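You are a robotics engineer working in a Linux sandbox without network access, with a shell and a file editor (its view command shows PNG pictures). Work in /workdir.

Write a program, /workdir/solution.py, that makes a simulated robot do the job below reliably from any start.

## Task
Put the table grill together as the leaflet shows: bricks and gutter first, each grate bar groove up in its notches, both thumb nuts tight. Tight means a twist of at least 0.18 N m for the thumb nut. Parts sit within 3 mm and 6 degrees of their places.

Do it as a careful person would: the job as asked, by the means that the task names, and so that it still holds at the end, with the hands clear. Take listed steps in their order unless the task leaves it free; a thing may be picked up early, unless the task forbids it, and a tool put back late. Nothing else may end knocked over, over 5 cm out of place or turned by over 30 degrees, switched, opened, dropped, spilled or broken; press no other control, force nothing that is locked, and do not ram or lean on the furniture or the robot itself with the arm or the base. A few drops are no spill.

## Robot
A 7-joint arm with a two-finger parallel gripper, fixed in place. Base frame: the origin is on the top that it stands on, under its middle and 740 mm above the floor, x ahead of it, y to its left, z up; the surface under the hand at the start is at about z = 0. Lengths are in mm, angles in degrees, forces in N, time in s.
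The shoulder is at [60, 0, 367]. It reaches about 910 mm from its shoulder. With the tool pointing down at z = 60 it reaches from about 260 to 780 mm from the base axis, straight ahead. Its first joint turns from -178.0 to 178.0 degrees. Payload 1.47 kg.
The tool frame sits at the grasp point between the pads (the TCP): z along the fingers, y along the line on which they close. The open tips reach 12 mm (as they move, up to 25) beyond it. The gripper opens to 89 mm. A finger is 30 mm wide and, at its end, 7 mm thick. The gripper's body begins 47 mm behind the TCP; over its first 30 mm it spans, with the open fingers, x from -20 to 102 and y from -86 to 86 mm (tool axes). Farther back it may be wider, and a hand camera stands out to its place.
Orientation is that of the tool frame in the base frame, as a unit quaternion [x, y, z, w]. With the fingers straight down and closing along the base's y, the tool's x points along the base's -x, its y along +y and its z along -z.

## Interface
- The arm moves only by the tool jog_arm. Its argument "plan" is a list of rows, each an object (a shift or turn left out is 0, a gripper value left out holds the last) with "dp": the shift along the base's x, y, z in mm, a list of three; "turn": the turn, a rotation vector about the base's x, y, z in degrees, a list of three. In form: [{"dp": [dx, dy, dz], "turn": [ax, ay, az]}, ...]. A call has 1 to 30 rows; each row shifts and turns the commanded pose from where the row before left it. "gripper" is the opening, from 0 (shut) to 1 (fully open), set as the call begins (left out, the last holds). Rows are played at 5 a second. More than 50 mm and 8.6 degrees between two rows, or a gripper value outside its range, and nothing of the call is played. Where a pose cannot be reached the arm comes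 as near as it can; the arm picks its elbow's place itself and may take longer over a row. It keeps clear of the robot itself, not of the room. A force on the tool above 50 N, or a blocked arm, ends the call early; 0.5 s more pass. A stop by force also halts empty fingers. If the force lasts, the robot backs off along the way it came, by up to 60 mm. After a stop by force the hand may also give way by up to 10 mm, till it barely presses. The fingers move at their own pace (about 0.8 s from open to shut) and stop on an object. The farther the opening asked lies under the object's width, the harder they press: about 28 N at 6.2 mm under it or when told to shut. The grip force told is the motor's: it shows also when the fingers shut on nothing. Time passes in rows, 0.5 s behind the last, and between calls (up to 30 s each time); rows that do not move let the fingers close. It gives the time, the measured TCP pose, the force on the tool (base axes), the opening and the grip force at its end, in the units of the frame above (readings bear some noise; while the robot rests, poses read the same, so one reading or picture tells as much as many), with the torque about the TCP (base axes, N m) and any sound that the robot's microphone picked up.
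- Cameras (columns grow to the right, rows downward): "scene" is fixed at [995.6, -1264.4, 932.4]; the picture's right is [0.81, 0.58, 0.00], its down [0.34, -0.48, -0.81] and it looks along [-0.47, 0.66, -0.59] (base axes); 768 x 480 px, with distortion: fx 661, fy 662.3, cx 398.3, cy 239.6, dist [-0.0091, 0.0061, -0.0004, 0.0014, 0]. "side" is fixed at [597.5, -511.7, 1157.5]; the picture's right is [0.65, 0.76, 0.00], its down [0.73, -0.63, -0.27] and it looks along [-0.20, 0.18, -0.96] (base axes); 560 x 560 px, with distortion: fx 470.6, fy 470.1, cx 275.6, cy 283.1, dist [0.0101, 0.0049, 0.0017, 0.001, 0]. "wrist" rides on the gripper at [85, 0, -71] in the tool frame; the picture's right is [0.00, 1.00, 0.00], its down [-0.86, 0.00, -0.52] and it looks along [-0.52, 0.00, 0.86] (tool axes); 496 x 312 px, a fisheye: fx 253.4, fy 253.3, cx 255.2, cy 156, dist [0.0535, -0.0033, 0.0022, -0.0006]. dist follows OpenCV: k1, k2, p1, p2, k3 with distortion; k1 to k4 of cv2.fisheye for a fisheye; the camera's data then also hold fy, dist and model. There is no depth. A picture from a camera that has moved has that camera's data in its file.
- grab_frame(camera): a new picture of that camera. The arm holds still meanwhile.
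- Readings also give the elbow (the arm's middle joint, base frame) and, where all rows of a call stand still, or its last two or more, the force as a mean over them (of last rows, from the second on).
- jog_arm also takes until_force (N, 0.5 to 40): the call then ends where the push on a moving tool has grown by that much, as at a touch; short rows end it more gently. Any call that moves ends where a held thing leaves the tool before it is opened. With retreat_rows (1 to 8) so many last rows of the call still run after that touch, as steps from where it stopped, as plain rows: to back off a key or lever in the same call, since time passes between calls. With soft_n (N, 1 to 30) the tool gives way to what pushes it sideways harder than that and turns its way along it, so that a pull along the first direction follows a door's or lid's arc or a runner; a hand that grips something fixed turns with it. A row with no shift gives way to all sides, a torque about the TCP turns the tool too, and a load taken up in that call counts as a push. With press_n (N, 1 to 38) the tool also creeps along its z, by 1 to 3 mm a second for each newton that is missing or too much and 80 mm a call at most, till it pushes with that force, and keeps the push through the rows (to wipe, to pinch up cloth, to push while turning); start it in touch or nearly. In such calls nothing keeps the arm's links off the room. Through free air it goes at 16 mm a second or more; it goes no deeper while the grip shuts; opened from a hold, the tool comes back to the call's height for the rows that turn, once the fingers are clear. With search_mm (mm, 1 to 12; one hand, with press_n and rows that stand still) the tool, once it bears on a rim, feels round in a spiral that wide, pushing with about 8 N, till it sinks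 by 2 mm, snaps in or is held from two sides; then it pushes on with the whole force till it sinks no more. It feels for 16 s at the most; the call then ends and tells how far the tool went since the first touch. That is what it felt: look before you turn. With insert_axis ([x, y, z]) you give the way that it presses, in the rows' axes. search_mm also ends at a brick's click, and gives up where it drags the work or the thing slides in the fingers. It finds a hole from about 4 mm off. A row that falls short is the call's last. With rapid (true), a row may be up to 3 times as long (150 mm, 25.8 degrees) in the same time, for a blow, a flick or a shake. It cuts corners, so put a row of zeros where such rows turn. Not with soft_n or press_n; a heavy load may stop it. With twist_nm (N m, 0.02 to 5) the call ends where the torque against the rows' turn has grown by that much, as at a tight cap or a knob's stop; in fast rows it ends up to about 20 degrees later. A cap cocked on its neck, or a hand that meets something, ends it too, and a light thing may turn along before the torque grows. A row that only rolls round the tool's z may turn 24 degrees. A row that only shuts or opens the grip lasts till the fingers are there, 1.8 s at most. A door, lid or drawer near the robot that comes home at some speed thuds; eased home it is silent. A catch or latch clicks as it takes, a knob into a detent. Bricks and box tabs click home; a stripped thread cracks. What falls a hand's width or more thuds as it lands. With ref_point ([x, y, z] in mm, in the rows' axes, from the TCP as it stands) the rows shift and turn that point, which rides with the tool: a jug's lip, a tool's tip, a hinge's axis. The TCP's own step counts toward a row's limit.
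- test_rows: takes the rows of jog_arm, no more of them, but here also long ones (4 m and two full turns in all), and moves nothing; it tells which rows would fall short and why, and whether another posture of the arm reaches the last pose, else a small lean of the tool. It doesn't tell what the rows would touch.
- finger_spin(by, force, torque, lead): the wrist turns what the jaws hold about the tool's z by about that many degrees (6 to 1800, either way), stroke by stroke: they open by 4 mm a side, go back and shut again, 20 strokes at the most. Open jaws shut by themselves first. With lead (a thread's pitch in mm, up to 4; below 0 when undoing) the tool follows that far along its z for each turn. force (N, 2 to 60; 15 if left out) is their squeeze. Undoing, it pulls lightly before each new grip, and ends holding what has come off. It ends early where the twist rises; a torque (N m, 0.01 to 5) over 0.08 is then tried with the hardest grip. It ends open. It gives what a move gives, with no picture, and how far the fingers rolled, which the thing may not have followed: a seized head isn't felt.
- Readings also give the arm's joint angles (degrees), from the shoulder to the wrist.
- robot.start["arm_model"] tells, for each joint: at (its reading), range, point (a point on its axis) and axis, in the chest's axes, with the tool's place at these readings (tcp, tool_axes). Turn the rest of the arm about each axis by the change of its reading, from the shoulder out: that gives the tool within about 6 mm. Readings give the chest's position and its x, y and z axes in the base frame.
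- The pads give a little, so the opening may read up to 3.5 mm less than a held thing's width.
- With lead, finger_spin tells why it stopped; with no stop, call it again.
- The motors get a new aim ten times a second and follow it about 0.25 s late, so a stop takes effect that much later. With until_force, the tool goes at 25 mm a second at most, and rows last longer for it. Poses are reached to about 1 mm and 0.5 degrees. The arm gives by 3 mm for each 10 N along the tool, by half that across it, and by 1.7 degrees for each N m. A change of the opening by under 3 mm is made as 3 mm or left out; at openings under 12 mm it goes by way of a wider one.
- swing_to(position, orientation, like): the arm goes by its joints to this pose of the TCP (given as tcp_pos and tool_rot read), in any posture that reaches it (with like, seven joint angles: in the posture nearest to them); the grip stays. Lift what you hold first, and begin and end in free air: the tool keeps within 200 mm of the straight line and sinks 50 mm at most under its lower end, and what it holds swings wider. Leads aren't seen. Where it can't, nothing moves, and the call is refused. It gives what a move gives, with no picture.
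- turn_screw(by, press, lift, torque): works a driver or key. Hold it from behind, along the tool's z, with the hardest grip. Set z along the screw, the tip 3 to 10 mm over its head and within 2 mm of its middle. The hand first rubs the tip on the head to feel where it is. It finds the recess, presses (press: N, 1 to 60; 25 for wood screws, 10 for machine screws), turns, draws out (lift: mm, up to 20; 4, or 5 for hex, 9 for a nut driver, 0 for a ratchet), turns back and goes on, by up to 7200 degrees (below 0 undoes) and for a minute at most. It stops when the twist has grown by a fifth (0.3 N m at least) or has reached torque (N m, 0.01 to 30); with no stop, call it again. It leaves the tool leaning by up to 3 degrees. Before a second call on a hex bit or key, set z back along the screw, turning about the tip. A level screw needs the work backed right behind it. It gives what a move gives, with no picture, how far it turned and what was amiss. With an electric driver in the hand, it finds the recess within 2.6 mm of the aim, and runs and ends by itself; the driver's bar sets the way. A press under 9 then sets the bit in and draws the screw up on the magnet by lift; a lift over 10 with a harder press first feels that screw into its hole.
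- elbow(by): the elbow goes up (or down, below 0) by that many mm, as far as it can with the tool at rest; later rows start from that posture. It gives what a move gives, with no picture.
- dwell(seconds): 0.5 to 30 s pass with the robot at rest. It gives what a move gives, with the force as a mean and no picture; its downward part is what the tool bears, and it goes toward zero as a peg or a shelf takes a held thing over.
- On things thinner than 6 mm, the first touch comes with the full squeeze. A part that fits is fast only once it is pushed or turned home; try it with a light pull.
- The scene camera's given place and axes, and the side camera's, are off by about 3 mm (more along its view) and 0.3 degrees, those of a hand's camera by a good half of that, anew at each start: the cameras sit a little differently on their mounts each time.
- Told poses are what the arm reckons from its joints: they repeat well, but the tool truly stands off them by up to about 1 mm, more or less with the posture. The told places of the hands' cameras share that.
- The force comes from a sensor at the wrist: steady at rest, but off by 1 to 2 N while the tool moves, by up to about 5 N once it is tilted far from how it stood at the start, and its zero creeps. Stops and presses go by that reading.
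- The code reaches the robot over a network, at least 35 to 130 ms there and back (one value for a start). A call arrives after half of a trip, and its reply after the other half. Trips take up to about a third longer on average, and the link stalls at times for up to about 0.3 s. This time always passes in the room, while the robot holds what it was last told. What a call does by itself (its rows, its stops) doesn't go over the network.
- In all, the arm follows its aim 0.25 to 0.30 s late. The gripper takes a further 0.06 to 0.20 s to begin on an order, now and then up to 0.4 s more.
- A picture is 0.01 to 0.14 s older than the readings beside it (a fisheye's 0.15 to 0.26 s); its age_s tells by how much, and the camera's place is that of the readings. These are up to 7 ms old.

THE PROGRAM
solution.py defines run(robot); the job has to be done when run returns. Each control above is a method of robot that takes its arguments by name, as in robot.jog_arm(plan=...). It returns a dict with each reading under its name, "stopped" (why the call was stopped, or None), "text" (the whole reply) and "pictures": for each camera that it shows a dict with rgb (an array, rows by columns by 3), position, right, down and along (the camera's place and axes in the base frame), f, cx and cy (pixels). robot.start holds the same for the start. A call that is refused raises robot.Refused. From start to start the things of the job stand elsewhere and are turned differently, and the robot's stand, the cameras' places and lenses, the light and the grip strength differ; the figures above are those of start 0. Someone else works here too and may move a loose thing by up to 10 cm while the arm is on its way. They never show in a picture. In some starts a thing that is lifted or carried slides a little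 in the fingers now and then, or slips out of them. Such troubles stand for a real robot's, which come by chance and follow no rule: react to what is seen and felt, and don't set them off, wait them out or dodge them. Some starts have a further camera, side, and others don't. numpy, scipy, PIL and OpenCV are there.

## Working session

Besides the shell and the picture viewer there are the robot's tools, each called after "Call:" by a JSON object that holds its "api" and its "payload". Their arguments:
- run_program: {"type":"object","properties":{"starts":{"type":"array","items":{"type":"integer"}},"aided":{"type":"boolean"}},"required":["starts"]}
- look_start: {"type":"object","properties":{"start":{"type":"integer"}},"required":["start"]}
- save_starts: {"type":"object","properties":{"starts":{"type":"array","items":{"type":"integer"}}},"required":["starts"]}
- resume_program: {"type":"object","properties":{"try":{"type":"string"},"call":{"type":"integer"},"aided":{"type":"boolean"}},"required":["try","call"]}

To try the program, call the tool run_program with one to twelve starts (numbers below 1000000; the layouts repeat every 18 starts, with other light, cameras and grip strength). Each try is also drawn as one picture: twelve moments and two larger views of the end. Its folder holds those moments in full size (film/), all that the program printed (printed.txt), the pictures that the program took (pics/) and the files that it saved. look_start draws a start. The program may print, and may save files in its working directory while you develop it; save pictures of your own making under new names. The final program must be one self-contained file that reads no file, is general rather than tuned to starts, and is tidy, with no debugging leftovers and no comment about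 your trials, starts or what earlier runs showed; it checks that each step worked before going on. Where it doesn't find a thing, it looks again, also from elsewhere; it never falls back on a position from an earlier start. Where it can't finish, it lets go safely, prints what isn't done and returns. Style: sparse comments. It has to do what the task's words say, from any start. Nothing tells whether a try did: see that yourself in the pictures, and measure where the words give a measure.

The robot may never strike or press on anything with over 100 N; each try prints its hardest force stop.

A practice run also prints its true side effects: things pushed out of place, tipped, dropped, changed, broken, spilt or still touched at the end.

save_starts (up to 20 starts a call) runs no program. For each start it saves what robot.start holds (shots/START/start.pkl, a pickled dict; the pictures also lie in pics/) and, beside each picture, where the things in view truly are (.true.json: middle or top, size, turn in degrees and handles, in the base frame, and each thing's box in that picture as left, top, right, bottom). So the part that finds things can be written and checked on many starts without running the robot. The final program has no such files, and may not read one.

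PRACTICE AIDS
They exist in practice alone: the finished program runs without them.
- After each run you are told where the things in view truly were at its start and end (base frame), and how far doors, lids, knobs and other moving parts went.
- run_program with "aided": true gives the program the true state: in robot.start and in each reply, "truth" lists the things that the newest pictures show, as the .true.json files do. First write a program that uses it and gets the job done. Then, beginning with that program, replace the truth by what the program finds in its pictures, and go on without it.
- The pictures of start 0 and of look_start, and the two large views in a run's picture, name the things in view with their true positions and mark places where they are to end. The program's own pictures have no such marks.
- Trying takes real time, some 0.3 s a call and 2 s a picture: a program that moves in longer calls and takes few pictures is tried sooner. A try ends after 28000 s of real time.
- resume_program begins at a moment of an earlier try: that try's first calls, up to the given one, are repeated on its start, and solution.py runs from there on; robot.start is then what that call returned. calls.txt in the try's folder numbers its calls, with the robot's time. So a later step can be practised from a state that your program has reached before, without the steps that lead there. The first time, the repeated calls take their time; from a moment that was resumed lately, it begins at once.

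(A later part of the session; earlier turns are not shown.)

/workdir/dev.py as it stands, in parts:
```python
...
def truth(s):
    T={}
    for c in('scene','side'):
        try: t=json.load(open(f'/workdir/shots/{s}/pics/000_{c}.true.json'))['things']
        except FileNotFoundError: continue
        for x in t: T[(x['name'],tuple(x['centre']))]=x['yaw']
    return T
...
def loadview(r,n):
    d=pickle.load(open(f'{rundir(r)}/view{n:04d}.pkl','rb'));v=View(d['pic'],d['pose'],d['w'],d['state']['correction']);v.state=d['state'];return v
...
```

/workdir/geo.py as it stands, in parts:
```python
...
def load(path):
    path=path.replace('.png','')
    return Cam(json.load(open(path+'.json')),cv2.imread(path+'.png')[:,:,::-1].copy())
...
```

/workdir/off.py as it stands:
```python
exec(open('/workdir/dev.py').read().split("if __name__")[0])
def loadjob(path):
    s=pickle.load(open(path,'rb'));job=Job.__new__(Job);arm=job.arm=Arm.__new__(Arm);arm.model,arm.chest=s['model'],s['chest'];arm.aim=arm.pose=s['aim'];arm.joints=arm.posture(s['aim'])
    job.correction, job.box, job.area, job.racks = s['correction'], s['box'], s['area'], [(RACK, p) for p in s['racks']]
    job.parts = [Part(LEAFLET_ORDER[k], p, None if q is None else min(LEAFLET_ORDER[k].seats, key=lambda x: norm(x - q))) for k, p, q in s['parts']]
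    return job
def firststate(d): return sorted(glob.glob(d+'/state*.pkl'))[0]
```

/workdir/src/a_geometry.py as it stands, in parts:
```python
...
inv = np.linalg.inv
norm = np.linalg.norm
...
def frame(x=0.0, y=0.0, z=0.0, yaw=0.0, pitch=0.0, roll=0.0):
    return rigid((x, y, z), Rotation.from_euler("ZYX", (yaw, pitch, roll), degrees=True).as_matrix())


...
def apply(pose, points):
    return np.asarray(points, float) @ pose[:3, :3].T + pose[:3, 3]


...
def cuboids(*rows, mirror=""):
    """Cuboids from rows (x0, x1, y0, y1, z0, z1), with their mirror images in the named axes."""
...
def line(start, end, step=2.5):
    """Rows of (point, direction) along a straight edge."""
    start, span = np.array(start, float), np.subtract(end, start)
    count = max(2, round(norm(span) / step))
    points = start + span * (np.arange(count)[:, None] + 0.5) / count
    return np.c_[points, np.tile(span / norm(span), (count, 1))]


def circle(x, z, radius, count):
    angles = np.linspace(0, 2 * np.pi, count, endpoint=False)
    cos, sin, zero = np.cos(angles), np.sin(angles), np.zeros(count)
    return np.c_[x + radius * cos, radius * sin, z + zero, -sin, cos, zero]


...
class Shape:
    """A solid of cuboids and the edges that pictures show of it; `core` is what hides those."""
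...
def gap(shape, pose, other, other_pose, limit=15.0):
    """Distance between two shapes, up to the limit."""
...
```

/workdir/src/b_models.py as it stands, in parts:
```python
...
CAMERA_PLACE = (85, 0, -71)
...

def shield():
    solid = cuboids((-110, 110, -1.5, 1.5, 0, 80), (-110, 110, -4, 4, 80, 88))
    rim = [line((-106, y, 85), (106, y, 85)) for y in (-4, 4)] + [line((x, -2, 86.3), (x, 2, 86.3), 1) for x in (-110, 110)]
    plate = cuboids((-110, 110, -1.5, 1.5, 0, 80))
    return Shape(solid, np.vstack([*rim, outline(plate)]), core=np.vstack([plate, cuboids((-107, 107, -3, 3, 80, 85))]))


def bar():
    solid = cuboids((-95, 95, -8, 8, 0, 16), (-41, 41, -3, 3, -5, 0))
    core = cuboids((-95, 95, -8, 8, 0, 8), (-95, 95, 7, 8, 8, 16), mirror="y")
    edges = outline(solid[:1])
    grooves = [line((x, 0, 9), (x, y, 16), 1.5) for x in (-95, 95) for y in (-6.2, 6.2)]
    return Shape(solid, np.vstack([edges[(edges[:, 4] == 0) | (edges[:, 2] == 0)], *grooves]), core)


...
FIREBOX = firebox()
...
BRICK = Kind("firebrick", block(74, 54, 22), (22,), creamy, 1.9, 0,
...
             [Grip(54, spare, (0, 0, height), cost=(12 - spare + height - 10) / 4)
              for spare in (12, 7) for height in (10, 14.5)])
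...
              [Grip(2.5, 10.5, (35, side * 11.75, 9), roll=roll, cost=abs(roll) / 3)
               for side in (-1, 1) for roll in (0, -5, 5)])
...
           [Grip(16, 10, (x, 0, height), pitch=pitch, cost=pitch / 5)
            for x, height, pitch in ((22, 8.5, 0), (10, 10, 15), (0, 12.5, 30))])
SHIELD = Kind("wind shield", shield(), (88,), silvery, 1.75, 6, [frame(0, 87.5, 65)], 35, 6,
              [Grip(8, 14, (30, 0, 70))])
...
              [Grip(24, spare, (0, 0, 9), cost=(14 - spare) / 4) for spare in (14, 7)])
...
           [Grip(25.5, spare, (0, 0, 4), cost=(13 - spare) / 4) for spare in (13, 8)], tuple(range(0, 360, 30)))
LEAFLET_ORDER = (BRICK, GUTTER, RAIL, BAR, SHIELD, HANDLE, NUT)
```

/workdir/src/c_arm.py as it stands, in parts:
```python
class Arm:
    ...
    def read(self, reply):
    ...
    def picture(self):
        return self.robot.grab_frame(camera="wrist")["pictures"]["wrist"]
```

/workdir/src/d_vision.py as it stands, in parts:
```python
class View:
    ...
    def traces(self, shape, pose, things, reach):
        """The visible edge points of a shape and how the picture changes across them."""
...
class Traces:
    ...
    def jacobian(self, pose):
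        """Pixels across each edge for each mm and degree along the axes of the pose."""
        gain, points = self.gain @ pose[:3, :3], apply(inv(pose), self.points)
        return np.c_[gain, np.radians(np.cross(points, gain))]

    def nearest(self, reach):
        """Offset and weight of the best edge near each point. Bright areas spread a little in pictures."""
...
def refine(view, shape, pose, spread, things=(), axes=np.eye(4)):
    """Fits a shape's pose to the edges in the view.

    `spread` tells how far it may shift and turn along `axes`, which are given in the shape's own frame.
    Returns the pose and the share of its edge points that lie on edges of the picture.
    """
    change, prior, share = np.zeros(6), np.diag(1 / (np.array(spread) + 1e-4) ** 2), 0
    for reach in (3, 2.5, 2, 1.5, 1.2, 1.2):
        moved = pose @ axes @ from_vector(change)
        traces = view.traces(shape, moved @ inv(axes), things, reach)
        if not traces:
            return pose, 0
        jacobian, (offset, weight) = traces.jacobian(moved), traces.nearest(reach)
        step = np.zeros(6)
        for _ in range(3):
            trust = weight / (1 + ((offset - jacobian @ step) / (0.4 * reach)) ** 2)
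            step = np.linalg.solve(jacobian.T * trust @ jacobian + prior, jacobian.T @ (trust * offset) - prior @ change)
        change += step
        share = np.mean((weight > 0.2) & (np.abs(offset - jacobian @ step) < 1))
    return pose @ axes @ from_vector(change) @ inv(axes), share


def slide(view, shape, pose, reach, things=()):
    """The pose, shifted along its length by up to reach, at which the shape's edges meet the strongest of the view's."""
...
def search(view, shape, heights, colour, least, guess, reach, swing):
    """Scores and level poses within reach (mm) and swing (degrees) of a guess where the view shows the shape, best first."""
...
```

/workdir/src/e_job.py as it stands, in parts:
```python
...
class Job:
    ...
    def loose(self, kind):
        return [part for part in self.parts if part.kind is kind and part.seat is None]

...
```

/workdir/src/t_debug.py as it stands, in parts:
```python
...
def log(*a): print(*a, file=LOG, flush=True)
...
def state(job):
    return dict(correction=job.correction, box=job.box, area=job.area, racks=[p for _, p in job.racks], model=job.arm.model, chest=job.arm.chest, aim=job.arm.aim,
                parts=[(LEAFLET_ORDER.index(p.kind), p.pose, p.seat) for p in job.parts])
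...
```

View /workdir/v/a.png

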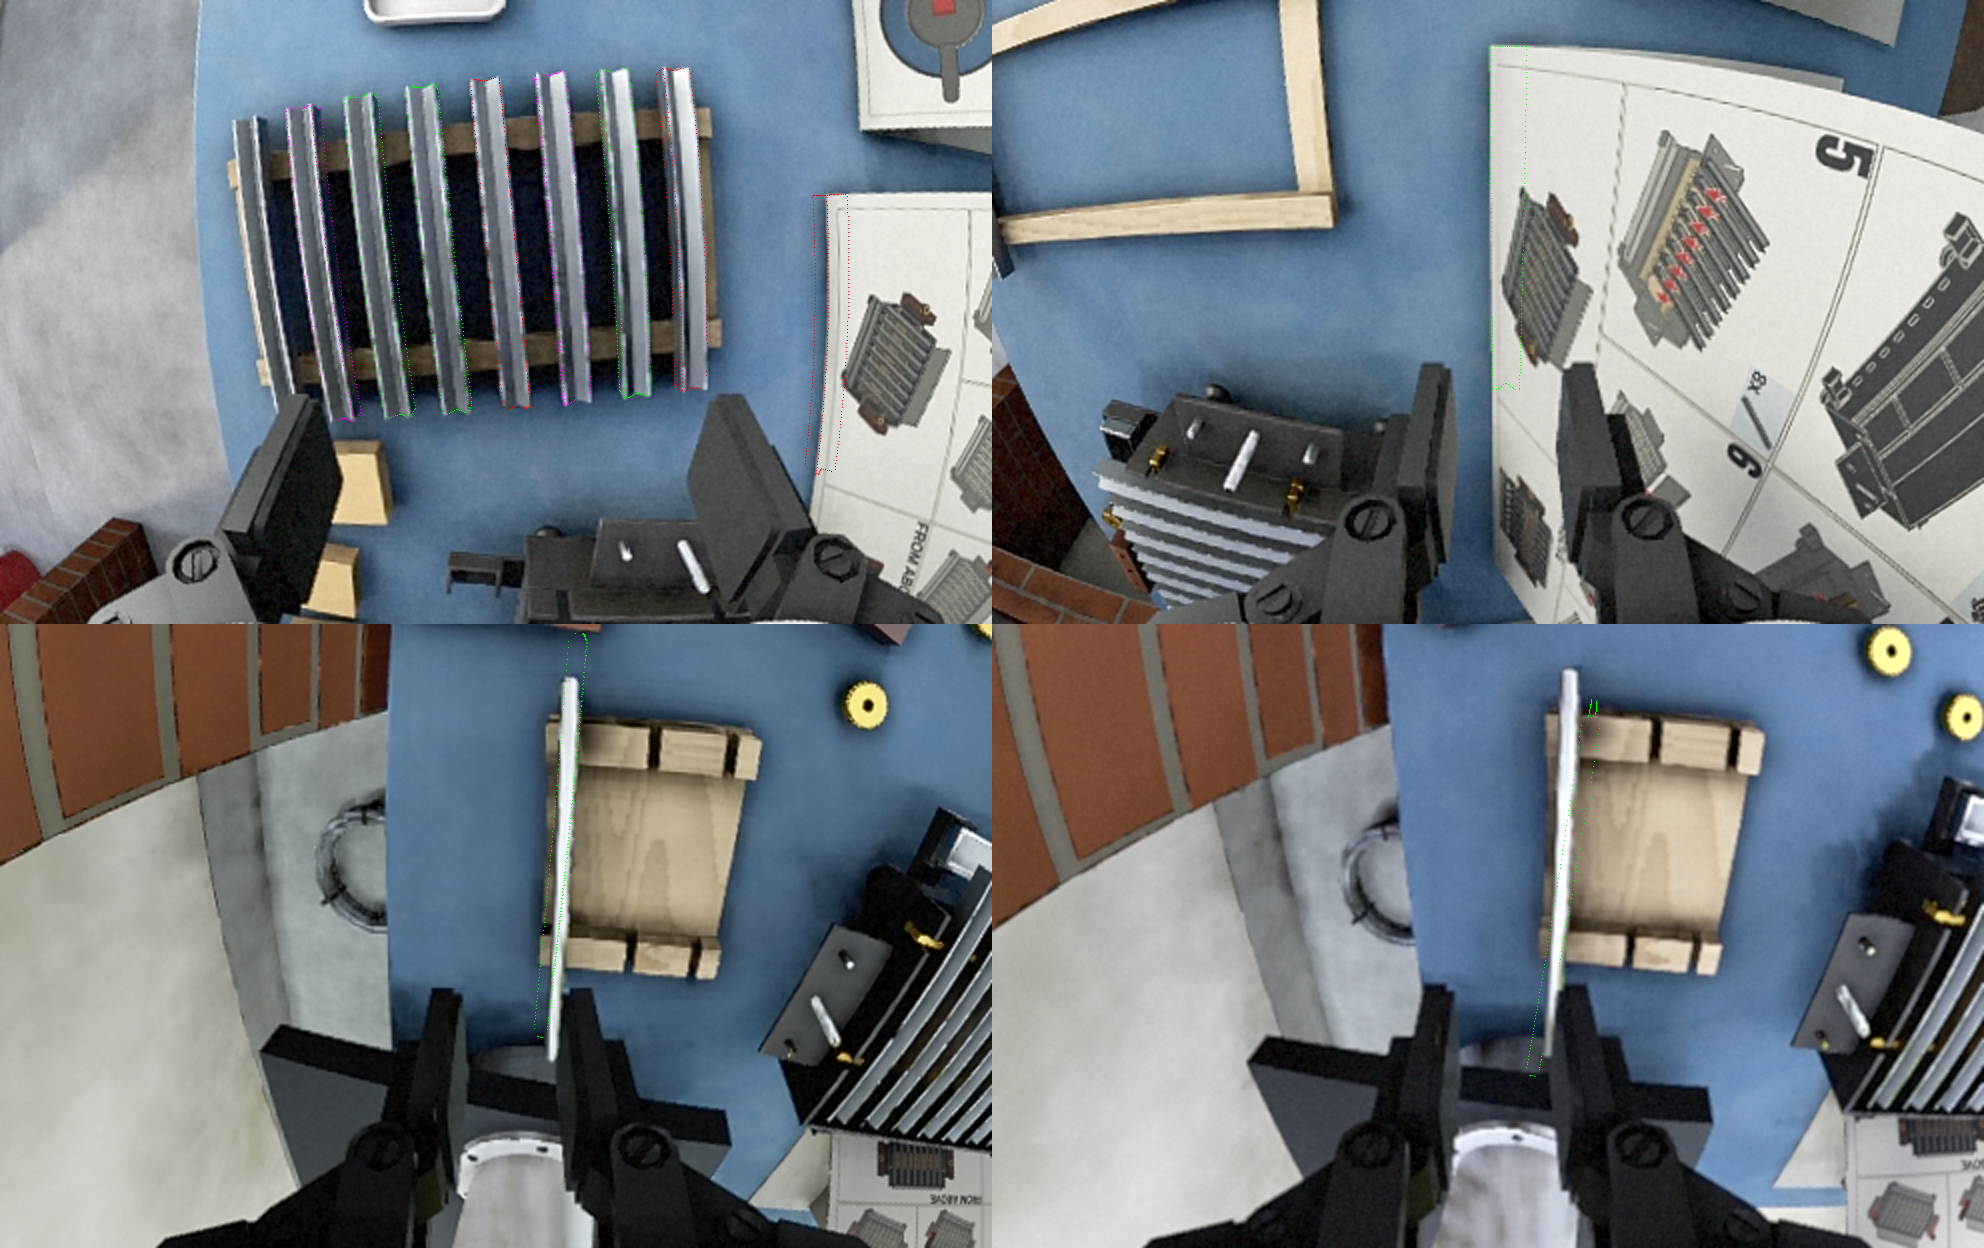

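```bash
cd /workdir; python - <<'E'
def sub(f,a,b,c=1):
    s=open(f).read(); assert a in s,(f,a); open(f,'w').write(s.replace(a,b,c))
sub('src/b_models.py','shield(), (88,)','shield(), (85.5,)')
E
cat > cand.py <<'E'
# collects detector candidates, labelled true/false, from survey and hover views
exec(open('/workdir/off.py').read())
from multiprocessing import Pool
KIND={k.name:k for k in LEAFLET_ORDER}
def feats(v,shape,pose,things):
    t=v.traces(shape,pose,things,1.2)
    if not t: return 0,0,0,0
    J=np.abs(t.jacobian(pose));o,w=t.nearest(1.2);inl=(w>0.2)&(np.abs(o)<1);s=np.minimum(norm(t.slope,axis=2)[:,np.abs(t.offsets)<1].max(1)/40,1)*inl
    return (inl@J[:,0])/(J[:,0].sum()+1e-6),(inl@J[:,1])/J[:,1].sum(),(s@J[:,0])/(J[:,0].sum()+1e-6),(s@J[:,1])/J[:,1].sum()
def one(d):
    out=[];L=open(d+'/log.txt').read().split('\n');job=loadjob(firststate(d));s=int(d.split('start')[1])%18;T=truth(s)
    def label(kind,pose):
        if kind in(HANDLE,NUT): e=[norm((p.pose-pose)[:2,3]) for p in job.loose(kind)]
        else: e=[norm(np.array(c[:2])-pose[:2,3]) for (n,c) in T if n==kind.name]
        return min(e)
    prep=int(firststate(d)[-8:-4]);jobs=[];kind=None
    for l in L:
        if l.startswith('  plan'): kind=KIND[l[7:].split(' grip')[0]]
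        if l.startswith('  LOOK'):
            n=int(l.split()[1])
            if 12<n<=prep: jobs+=[(n,k,'s') for k in LEAFLET_ORDER]
            elif kind: jobs.append((n,kind,'h'));kind=None
    for n,kind,mode in jobs:
        v=loadview(d,n)
        if mode=='s': guess=frame(*apply(v.tool@frame(*CAMERA_PLACE),(-150,0,250))[:2],kind.rest,90*(kind is BAR));reach,swing=230,(90 if kind in(BRICK,HANDLE) else 30)
        else:
            ps=[p for k,p,q in v.state['parts'] if LEAFLET_ORDER[k] is kind and q is None];guess=max(ps,key=lambda p:norm(p[:2,3]));reach,swing=20,8
        if kind is NUT: swing=0
        things=[(FIREBOX,job.box)]
        for score,pose in search(v,kind.shape,kind.levels,kind.colour,kind.score-1.1,guess,reach,swing)[:10 if kind is BAR else 4]:
            if gap(kind.shape,pose,*things[0])<-3: continue
            pose,share=refine(v,kind.shape,pose,(4,4,0,0,0,3*(swing>0)),things)
            if kind in (BAR,SHIELD,GUTTER):
                pose=slide(v,kind.shape,pose,8,things);pose,share=refine(v,kind.shape,pose,(1,1,0,0,0,1),things)
            out.append((d[-11:],n,kind.name,mode,label(kind,pose),score,share,*feats(v,kind.shape,pose,things),pose))
    return out
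if __name__=='__main__':
    ds=[d for r in sys.argv[1:] for d in sorted(glob.glob(f'/workdir/runs/{r}*'))]
    with Pool(2) as p: R=sum(p.map(one,ds,1),[])
    pickle.dump(R,open('/workdir/cand.pkl','wb'));print(len(R))
E
time OMP_NUM_THREADS=1 python cand.py 020 022
```

```text
2244
real	3m41.218s
user	7m7.513s
sys	0m6.426s
```

```bash
cd /workdir; cat > cp.py <<'E'
import pickle,numpy as np,cv2
R=pickle.load(open('cand.pkl','rb'));names=['firebrick','fat gutter','notched rail','grate bar','wind shield','handle','thumb nut']
rows=[]
for f,lab in((lambda r:r[6],'share'),(lambda r:min(r[7],r[8]),'min'),(lambda r:(r[9]*r[10])**.5,'strength')):
    row=[]
    for nm in names:
        im=np.full((260,270,3),255,'u1')
        for g in(0.5,1,1.5,2): cv2.line(im,(int(g*120),0),(int(g*120),260),(220,220,220))
        for g in(.25,.5,.75,1): cv2.line(im,(0,250-int(g*230)),(270,250-int(g*230)),(220,220,220))
        for r in R:
            if r[2]!=nm: continue
            c=((0,160,0) if r[3]=='s' else (255,0,0)) if r[4]<3.5 else (0,200,255) if r[4]<25 else (0,0,255)
            cv2.circle(im,(int(r[5]*120),250-int(f(r)*230)),2,c,-1)
        cv2.putText(im,nm+' '+lab,(3,12),0,0.45,0);cv2.rectangle(im,(0,0),(269,259),0);row.append(im)
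    rows.append(np.hstack(row))
cv2.imwrite('v/a.png',np.vstack(rows))
E
rm -f v/a.png; python cp.py
```

```text
(no output)
```

View /workdir/v/a.png

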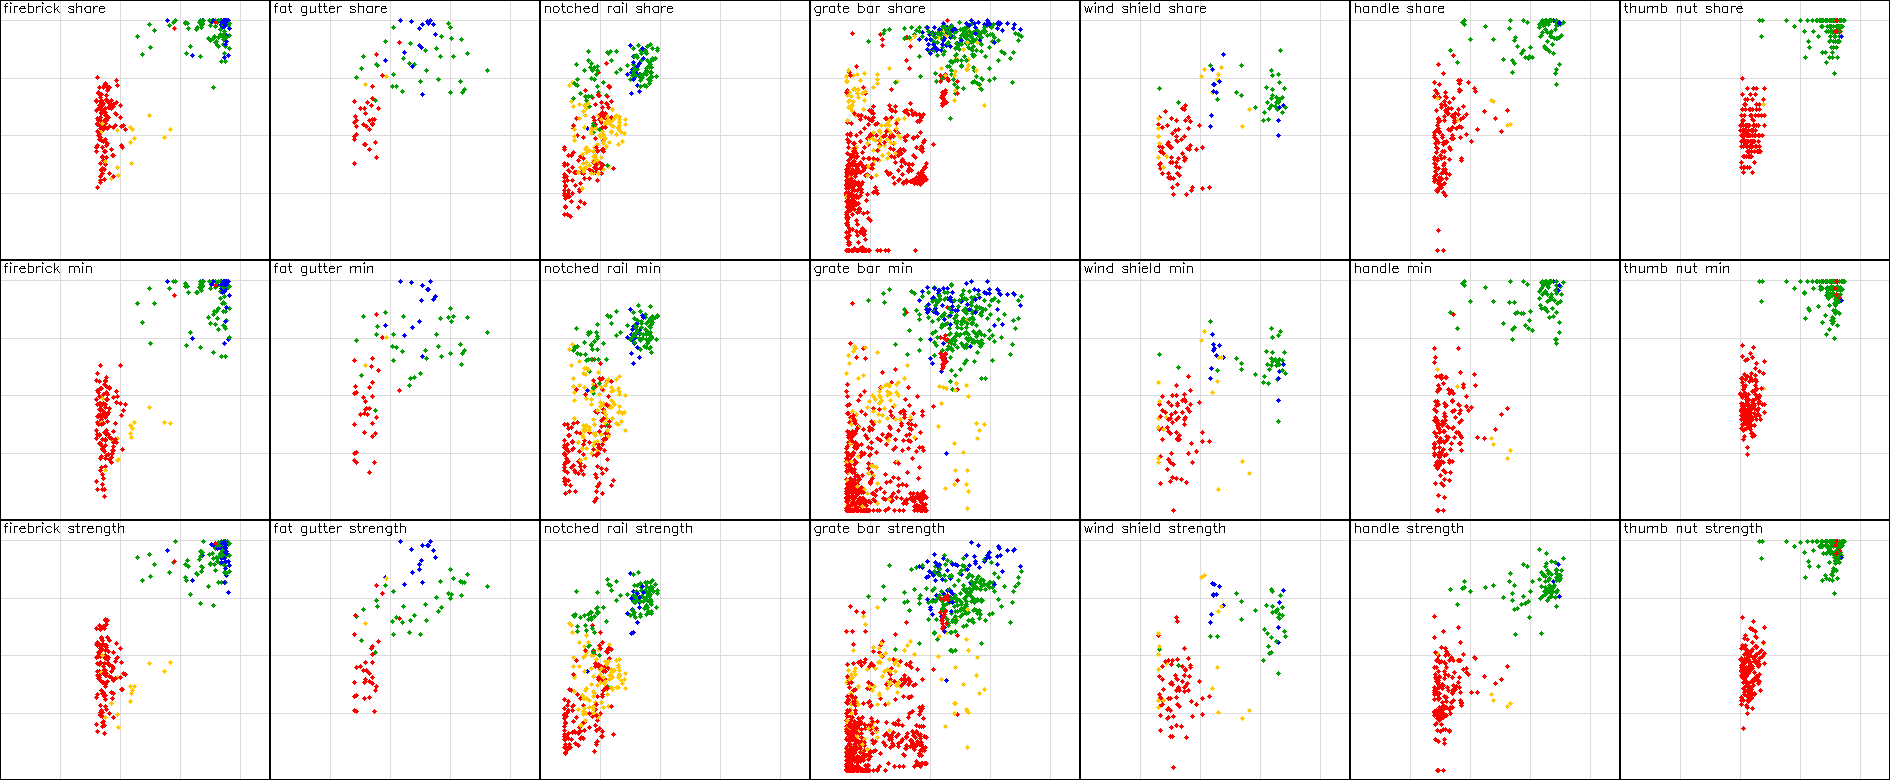

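```bash
cd /workdir; python - <<'E'
def sub(f,a,b,c=1):
    s=open(f).read(); assert a in s,(f,a); open(f,'w').write(s.replace(a,b,c))
f='src/b_models.py'
s=open(f).read();a=s.index('def shield()');b=s.index('def bar()')
s=s[:a]+'''def shield():
    solid = cuboids((-110, 110, -1.5, 1.5, 0, 80), (-110, 110, -4, 4, 80, 88))
    caps = np.vstack([circle(x, 85, 4, 24) for x in (-106, 106)])
    rim = [line((-106, y, 85), (106, y, 85)) for y in (-4, 4)] + [caps[np.abs(caps[:, 0]) > 107.5]]
    return Shape(solid, np.vstack(rim), core=cuboids((-109, 109, -1.5, 1.5, 0, 80), (-107, 107, -3, 3, 80, 85)))


'''+s[b:]
open(f,'w').write(s.replace('(85.5,)','(85,)'))
f='src/d_vision.py'
sub(f,'''        share = np.mean((weight > 0.2) & (np.abs(offset - jacobian @ step) < 1))
''','''    matched = (weight > 0.2) & (np.abs(offset - jacobian @ step) < 1)
    telling = np.abs(traces.jacobian(moved @ inv(axes))[:, :2])
    share = min(matched @ telling / (telling.sum(0) + 1))
''')
sub(f,"change, prior, share = np.zeros(6), np.diag(1 / (np.array(spread) + 1e-4) ** 2), 0","change, prior = np.zeros(6), np.diag(1 / (np.array(spread) + 1e-4) ** 2)")
sub(f,"Returns the pose and the share of its edge points that lie on edges of the picture.","Returns the pose and the share of its edges that the picture shows: of the long ones or the ends, whichever is less.")
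E
sed -i "s/    for n,kind,mode in jobs:/    for n,kind,mode in jobs:\n        if os.environ.get('K','') not in kind.name: continue/; s/^from multi/import os\nfrom multi/" cand.py; K=shield OMP_NUM_THREADS=1 python cand.py 020 022; python - <<'E'
import pickle,numpy as np
R=pickle.load(open('/workdir/cand.pkl','rb'))
for lab,f in(('true',lambda e:e<3.5),('near',lambda e:3.5<=e<25),('false',lambda e:e>=25)):
    X=sorted([(round(r[5]+r[6],2),round(r[6],2),r[3],r[0][-2:],r[1],round(r[4],1)) for r in R if f(r[4])]);X=[tuple(x if isinstance(x,(str,int)) else float(x) for x in y) for y in X]
    print(lab,len(X),X[:8] if lab=='true' else X[-6:])
E
```

```text
121
true 53 [(1.32, 0.66, 's', 't3', 27, 2.8), (1.68, 0.69, 'h', '20', 429, 1.4), (1.7, 0.62, 'h', '21', 440, 1.5), (1.74, 0.59, 'h', '21', 370, 1.8), (1.75, 0.65, 'h', '21', 420, 1.6), (1.76, 0.65, 'h', '21', 400, 1.6), (1.77, 0.66, 'h', '21', 380, 1.6), (1.79, 0.67, 'h', '21', 390, 1.5)]
near 4 [(1.12, 0.44, 's', '21', 21, 6.5), (1.39, 0.29, 'h', '20', 399, 20.6), (1.5, 0.67, 's', '10', 30, 4.5), (1.63, 0.63, 'h', '20', 383, 23.0)]
false 64 [(1.43, 0.73, 's', '11', 21, 94.8), (1.44, 0.6, 's', '21', 21, 44.6), (1.51, 0.45, 's', '10', 21, 69.7), (1.65, 0.87, 's', '10', 39, 775.6), (1.72, 0.75, 's', 't7', 21, 113.1), (1.73, 0.87, 's', '20', 36, 74.1)]
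```

```bash
cd /workdir && ls && cat mk.sh && wc -l src/*.py && cat src/a_geometry.py src/b_models.py
```

```text
ba.py
base.py
boxF.pkl
boxfit.pkl
boxfit_old.pkl
cal.pkl
cand.pkl
cand.py
cp.py
dbox.py
dev.py
dimfit.py
geo.py
he0.npy
ih.py
mk.sh
mkx.sh
mont.py
off.py
pics
rect.py
runs
seg.py
shots
sm.py
solution.py
src
src_old020
start0
sv.py
t.py
t2.py
up.py
v
#!/bin/bash
# mk.sh upto [resume state]
cd /workdir; cat src/[a-g]_*.py src/t_debug.py > solution.py; echo "UPTO=$1; RESUME='$2'; $3" >> solution.py; python -c "import ast;ast.parse(open('solution.py').read())"
  152 src/a_geometry.py
  163 src/b_models.py
   91 src/c_arm.py
  195 src/d_vision.py
  301 src/e_job.py
  103 src/t_debug.py
   16 src/t_survey.py
    8 src/x1.py
 1029 total
"""Assembles the table grill, guided by the wrist camera and the wrist's force sensor."""
import functools
import itertools
from dataclasses import dataclass
from typing import Callable

import cv2
import numpy as np
from scipy.spatial.transform import Rotation

inv = np.linalg.inv
norm = np.linalg.norm


class Trouble(Exception):
    """A step cannot be done."""


class Lost(Trouble):
    """The held part has left the fingers."""


# Poses are 4 x 4 matrices, in mm and degrees.

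def rigid(position, rotation):
    pose = np.eye(4)
    pose[:3, :3], pose[:3, 3] = rotation, position
    return pose


def frame(x=0.0, y=0.0, z=0.0, yaw=0.0, pitch=0.0, roll=0.0):
    return rigid((x, y, z), Rotation.from_euler("ZYX", (yaw, pitch, roll), degrees=True).as_matrix())


def downward(x, y, z, yaw, pitch=0.0, roll=0.0):
    """Tool pose with its camera side toward yaw; pitch swings the fingers to that side."""
    return frame(x, y, z, yaw, roll=180) @ frame(pitch=pitch, roll=roll)


def from_vector(vector):
    return rigid(vector[:3], Rotation.from_rotvec(vector[3:6], degrees=True).as_matrix())


def to_vector(pose):
    return np.r_[pose[:3, 3], Rotation.from_matrix(pose[:3, :3]).as_rotvec(degrees=True)]


def difference(start, end):
    """Shift and turn from one pose to another, along the base's axes."""
    return to_vector(rigid(end[:3, 3] - start[:3, 3], end[:3, :3] @ start[:3, :3].T))


def apply(pose, points):
    return np.asarray(points, float) @ pose[:3, :3].T + pose[:3, 3]


def raised(pose, height):
    return frame(z=height) @ pose


def heading(pose):
    return np.degrees(np.arctan2(pose[1, 0], pose[0, 0]))


def wrap(angle):
    return (angle + 180) % 360 - 180


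def cuboids(*rows, mirror=""):
    """Cuboids from rows (x0, x1, y0, y1, z0, z1), with their mirror images in the named axes."""
    boxes = np.array(rows, float).reshape(-1, 3, 2)
    for axis in map("xyz".index, mirror):
        images = boxes.copy()
        images[:, axis] = -boxes[:, axis, ::-1]
        boxes = np.unique(np.vstack([boxes, images]), axis=0)
    return boxes


def distance(points, boxes):
    """Signed distance of each point from a union of cuboids."""
    out = np.abs(points[:, None] - boxes.mean(2)) - np.diff(boxes)[..., 0] / 2
    return (norm(np.maximum(out, 0), axis=2) + np.minimum(out.max(2), 0)).min(1)


def blocked(points, eye, boxes):
    """Which points are hidden from the eye by the cuboids."""
    rays = eye - points
    rays[np.abs(rays) < 1e-6] = 1e-6
    cuts = (boxes + (0.06, -0.06) - points[:, None, :, None]) / rays[:, None, :, None]
    enter, leave = cuts.min(3).max(2), cuts.max(3).min(2)
    return ((leave > enter) & (leave > 0) & (enter < 1)).any(1)


def line(start, end, step=2.5):
    """Rows of (point, direction) along a straight edge."""
    start, span = np.array(start, float), np.subtract(end, start)
    count = max(2, round(norm(span) / step))
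    points = start + span * (np.arange(count)[:, None] + 0.5) / count
    return np.c_[points, np.tile(span / norm(span), (count, 1))]


def circle(x, z, radius, count):
    angles = np.linspace(0, 2 * np.pi, count, endpoint=False)
    cos, sin, zero = np.cos(angles), np.sin(angles), np.zeros(count)
    return np.c_[x + radius * cos, radius * sin, z + zero, -sin, cos, zero]


def outline(boxes, step=2.5):
    """Rows of (point, direction) along the convex edges of a union of cuboids."""
    rows = []
    for box, axis, (i, j) in itertools.product(boxes, range(3), itertools.product((0, 1), repeat=2)):
        if box[axis, 1] - box[axis, 0] < 5:
            continue
        b, c = (axis + 1) % 3, (axis + 2) % 3
        ends = np.zeros((2, 3))
        ends[:, axis], ends[:, b], ends[:, c] = box[axis], box[b, i], box[c, j]
        edge = line(*ends, step)
        around = [p * np.eye(3)[b] + q * np.eye(3)[c] for p in (-0.1, 0.1) for q in (-0.1, 0.1)]
        filled = sum(distance(edge[:, :3] + shift, boxes) < 0 for shift in around)
        rows.append(edge[filled == 1])
    return np.vstack(rows)


class Shape:
    """A solid of cuboids and the edges that pictures show of it; `core` is what hides those."""

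    def __init__(self, solid, edges=None, core=None):
        self.solid = solid
        self.core = solid if core is None else core
        self.edges = edges
        self.footprint = (self.core if self.core.any() else solid) * [[1], [1], [0]] + [[0, 0], [0, 0], [-99, 99]]
        self.skin = outline(solid, 5)[:, :3]
        self.bounds = np.stack([solid[:, :, 0].min(0), solid[:, :, 1].max(0)], 1)[None]

    def cover(self):
        """Points that lie within the shape as seen from above, and points just around it."""
        x, y = np.meshgrid(*(np.arange(low - 10, high + 10.1, 2) for low, high in self.bounds[0, :2]))
        points = np.c_[x.ravel(), y.ravel(), np.zeros(x.size)]
        depth = distance(points, self.footprint)
        return points[depth < -0.9], points[(depth > 3.9) & (depth < 10)]


def gap(shape, pose, other, other_pose, limit=15.0):
    """Distance between two shapes, up to the limit."""
    least = limit
    for a, b, between in ((shape, other, inv(other_pose) @ pose), (other, shape, inv(pose) @ other_pose)):
        points = apply(between, a.skin)
        points = points[distance(points, b.bounds) < limit]
        if len(points):
            least = min(least, distance(points, b.solid).min())
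    return least


FULL_OPENING = 88.8
STRAIGHTEST_ELBOW = 35
CAMERA_PLACE = (85, 0, -71)


def tips(opening):
    """How far the finger tips stand beyond the TCP."""
    return np.sqrt(55 ** 2 - (opening / 2 - 9) ** 2) - 29.9


@functools.cache
def hand(opening):
    y, z = opening / 2, tips(opening)
    fingers = cuboids((-15.5, 15.5, y, y + 7, z - 38, z), (-8.5, 8.5, y, y + 13.5, z - 38, z - 8),
                      (-15, 15, y + 1, y + 18, z - 53, z - 38), (-14.5, 14.5, y / 2, y + 33, z - 68, z - 50),
                      (-7, 7, y + 26, y + 53, z - 90, z - 62), (-24, 33, -53, 53, -110, -47), mirror="y")
    rest = cuboids((-58, -30, -18, 18, -122, -80), (66, 114, -16, 16, -102, -64), (-40, 66, -45, 45, -180, -100))
    return Shape(np.vstack([fingers, rest]), core=fingers + (-1.5, 1.5))


def firebox():
    """x runs from ear to ear and y toward the back wall; the origin is on the table."""
    body = cuboids((126.3, 130, -85, 85, 26, 78), (126.3, 130, -85, -69, 78, 100), (126.3, 130, -61, 21, 78, 100),
                   (126.3, 130, 29, 85, 78, 100), (-126.3, 126.3, 81, 85, 26, 100), (-126.3, 126.3, -85, -81, 26, 74),
                   (-126.3, 126.3, -81, 81, 26, 29.5), (130, 178, -50, 50, 73, 76),
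                   (-120.5, 120.5, 28.2, 30.7, 29.5, 35), (-120.5, 120.5, -30.7, -28.2, 29.5, 35),
                   (38.3, 40.9, -28.2, 28.2, 29.5, 35), (118, 120.5, -28.2, 28.2, 29.5, 35),
                   (100, 124, -132.8, -85, 43, 46), (121.2, 124, -130, -101.8, 46, 58),
                   (100, 124, -132.8, -130, 46, 58), (100, 124, -101.8, -99, 46, 58),
                   (96.5, 111.2, 90, 92.5, 62, 96), (111.2, 114.4, 85, 92.5, 62, 99.5), mirror="x")
    pegs = cuboids((161, 167, -3, 3, 76, 116), (161.5, 166.5, 32.5, 37.5, 76, 89), mirror="xy")
    return Shape(np.vstack([body, pegs]), outline(body, 4))


def rail():
    teeth = [(x - 6, x + 6, -3, 3, 20, 29) for x in (0, 30, 60, 90)]
    solid = cuboids((-125, 125, -3, 3, 0, 14), (-135, 135, -3, 3, 14, 20), (114, 135, -3, 3, 20, 29), *teeth,
                    mirror="x")
    return Shape(solid, outline(solid))


def block(length, width, height):
    solid = cuboids((-length / 2, length / 2, -width / 2, width / 2, 0, height))
    return Shape(solid, outline(solid))


def handle():
    shape = block(110, 24, 24)
    shape.edges = np.vstack([shape.edges] + [circle(x, 24, 3.65, 10) for x in (-35, 0, 35)])
    return shape


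def nut():
    solid = cuboids((-13, 13, -5, 5, 0, 16), (-5, 5, -13, 13, 0, 16), (-10.5, 10.5, -10.5, 10.5, 0, 16))
    return Shape(solid, np.vstack([circle(0, 16, 13, 32), circle(0, 16, 3.5, 12)]), core=cuboids((0, 0, 0, 0, 0, 0)))


def gutter():
    solid = cuboids((-120, 120, -13, 13, 0, 1.5), (-120, 120, 10.5, 13, 0, 22), (117.5, 120, -13, 13, 0, 22),
                    mirror="xy")
    hull = block(240, 26, 22)
    return Shape(solid, hull.edges, core=hull.solid)


def shield():
    solid = cuboids((-110, 110, -1.5, 1.5, 0, 80), (-110, 110, -4, 4, 80, 88))
    caps = np.vstack([circle(x, 85, 4, 24) for x in (-106, 106)])
    rim = [line((-106, y, 85), (106, y, 85)) for y in (-4, 4)] + [caps[np.abs(caps[:, 0]) > 107.5]]
    return Shape(solid, np.vstack(rim), core=cuboids((-109, 109, -1.5, 1.5, 0, 80), (-107, 107, -3, 3, 80, 85)))


def bar():
    solid = cuboids((-95, 95, -8, 8, 0, 16), (-41, 41, -3, 3, -5, 0))
    core = cuboids((-95, 95, -8, 8, 0, 8), (-95, 95, 7, 8, 8, 16), mirror="y")
    edges = outline(solid[:1])
    grooves = [line((x, 0, 9), (x, y, 16), 1.5) for x in (-95, 95) for y in (-6.2, 6.2)]
    return Shape(solid, np.vstack([edges[(edges[:, 4] == 0) | (edges[:, 2] == 0)], *grooves]), core)


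def ramp(value, low, high):
    return np.clip((value - low) / (high - low), 0, 1)


def creamy(red, green, blue):
    return ramp((green - blue) / (green + blue), 0.02, 0.06)


def golden(red, green, blue):
    return ramp((green - blue) / (green + blue), 0.1, 0.2)


def reddish(red, green, blue):
    return ramp((red - green) / (red + green), 0.02, 0.07) * ramp((red - blue) / (red + blue), 0, 0.04)


def dark(red, green, blue):
    return 1 - blue / 255


def silvery(red, green, blue):
    return ramp(np.abs((red - blue) / (red + blue) + 0.02), 0.11, 0.05) * ramp(red, 40, 200)


class Grip:
    """Where the shut finger tips meet on a part. `pose` is the tool's to the part, `held` the part's to the tool."""

    def __init__(self, width, spare, tip, yaw=0, pitch=0, roll=0, cost=0):
        self.pose = downward(*tip, yaw, pitch, roll) @ frame(z=-tips(width))
        self.held = frame(z=tips(width)) @ inv(downward(*tip, yaw, pitch))
        self.width, self.opening, self.release, self.cost = width, width + spare, width + min(spare, 7), cost


@dataclass(eq=False)
class Kind:
    """A sort of part. Its frame is at the middle of its underside, with x along its length."""

    name: str
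    shape: Shape
    levels: tuple  # heights of the edges to search for
    colour: Callable
    score: float  # what the search's score and the share of matching edges have to reach together
    rest: float  # height at which it waits
    seats: list  # poses in the firebox's frame
    entry: float  # it can catch from this far above its seat
    slack: float  # and is past all catches at this height
    grips: list
    turns: tuple = (0, 180)


@dataclass(eq=False)
class Part:
    kind: Kind
    pose: np.ndarray
    seat: np.ndarray = None
    held: np.ndarray = None


FIREBOX = firebox()
FIREBOX_TOP = Shape(FIREBOX.solid, FIREBOX.edges[FIREBOX.edges[:, 2] > 40])
BASE_PLATE = Shape(cuboids((-140, 137, -140, 140, 68, 103)))
RACK = Shape(cuboids((-88, 88, -25, 25, -6, 14)))

BRICK = Kind("firebrick", block(74, 54, 22), (22,), creamy, 1.9, 0,
             [frame(x, 0, 29.5) for x in (0, -79.4, 79.4)], 5.5, 2.8,
             [Grip(54, spare, (0, 0, height), cost=(12 - spare + height - 10) / 4)
              for spare in (12, 7) for height in (10, 14.5)])
GUTTER = Kind("fat gutter", gutter(), (22,), silvery, 1.8, 0, [frame(0, -116, 46)], 12, 6,
              [Grip(2.5, 10.5, (35, side * 11.75, 9), roll=roll, cost=abs(roll) / 3)
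               for side in (-1, 1) for roll in (0, -5, 5)])
RAIL = Kind("notched rail", rail(), (29, 20), golden, 1.3, 6, [frame(0, y, 64) for y in (-65, 25)], 22, 6,
            [Grip(72, 8, (0, 0, 21.4), yaw=90)])
BAR = Kind("grate bar", bar(), (16,), silvery, 1.4, 12, [frame(x, -20, 84, 90) for x in range(-105, 106, 30)], 9, 2.5,
           [Grip(16, 10, (x, 0, height), pitch=pitch, cost=pitch / 5)
            for x, height, pitch in ((22, 8.5, 0), (10, 10, 15), (0, 12.5, 30))])
SHIELD = Kind("wind shield", shield(), (85,), silvery, 1.75, 6, [frame(0, 87.5, 65)], 35, 6,
              [Grip(8, 14, (30, 0, 70))])
HANDLE = Kind("handle", handle(), (24,), reddish, 1.8, 0, [frame(x, 0, 76, 90) for x in (-163.5, 163.5)], 40, 6,
              [Grip(24, spare, (0, 0, 9), cost=(14 - spare) / 4) for spare in (14, 7)])
NUT = Kind("thumb nut", nut(), (16,), creamy, 2.1, 0, [frame(x, 0, 100) for x in (-163.5, 163.5)], 16, 9,
           [Grip(25.5, spare, (0, 0, 4), cost=(13 - spare) / 4) for spare in (13, 8)], tuple(range(0, 360, 30)))
LEAFLET_ORDER = (BRICK, GUTTER, RAIL, BAR, SHIELD, HANDLE, NUT)
```

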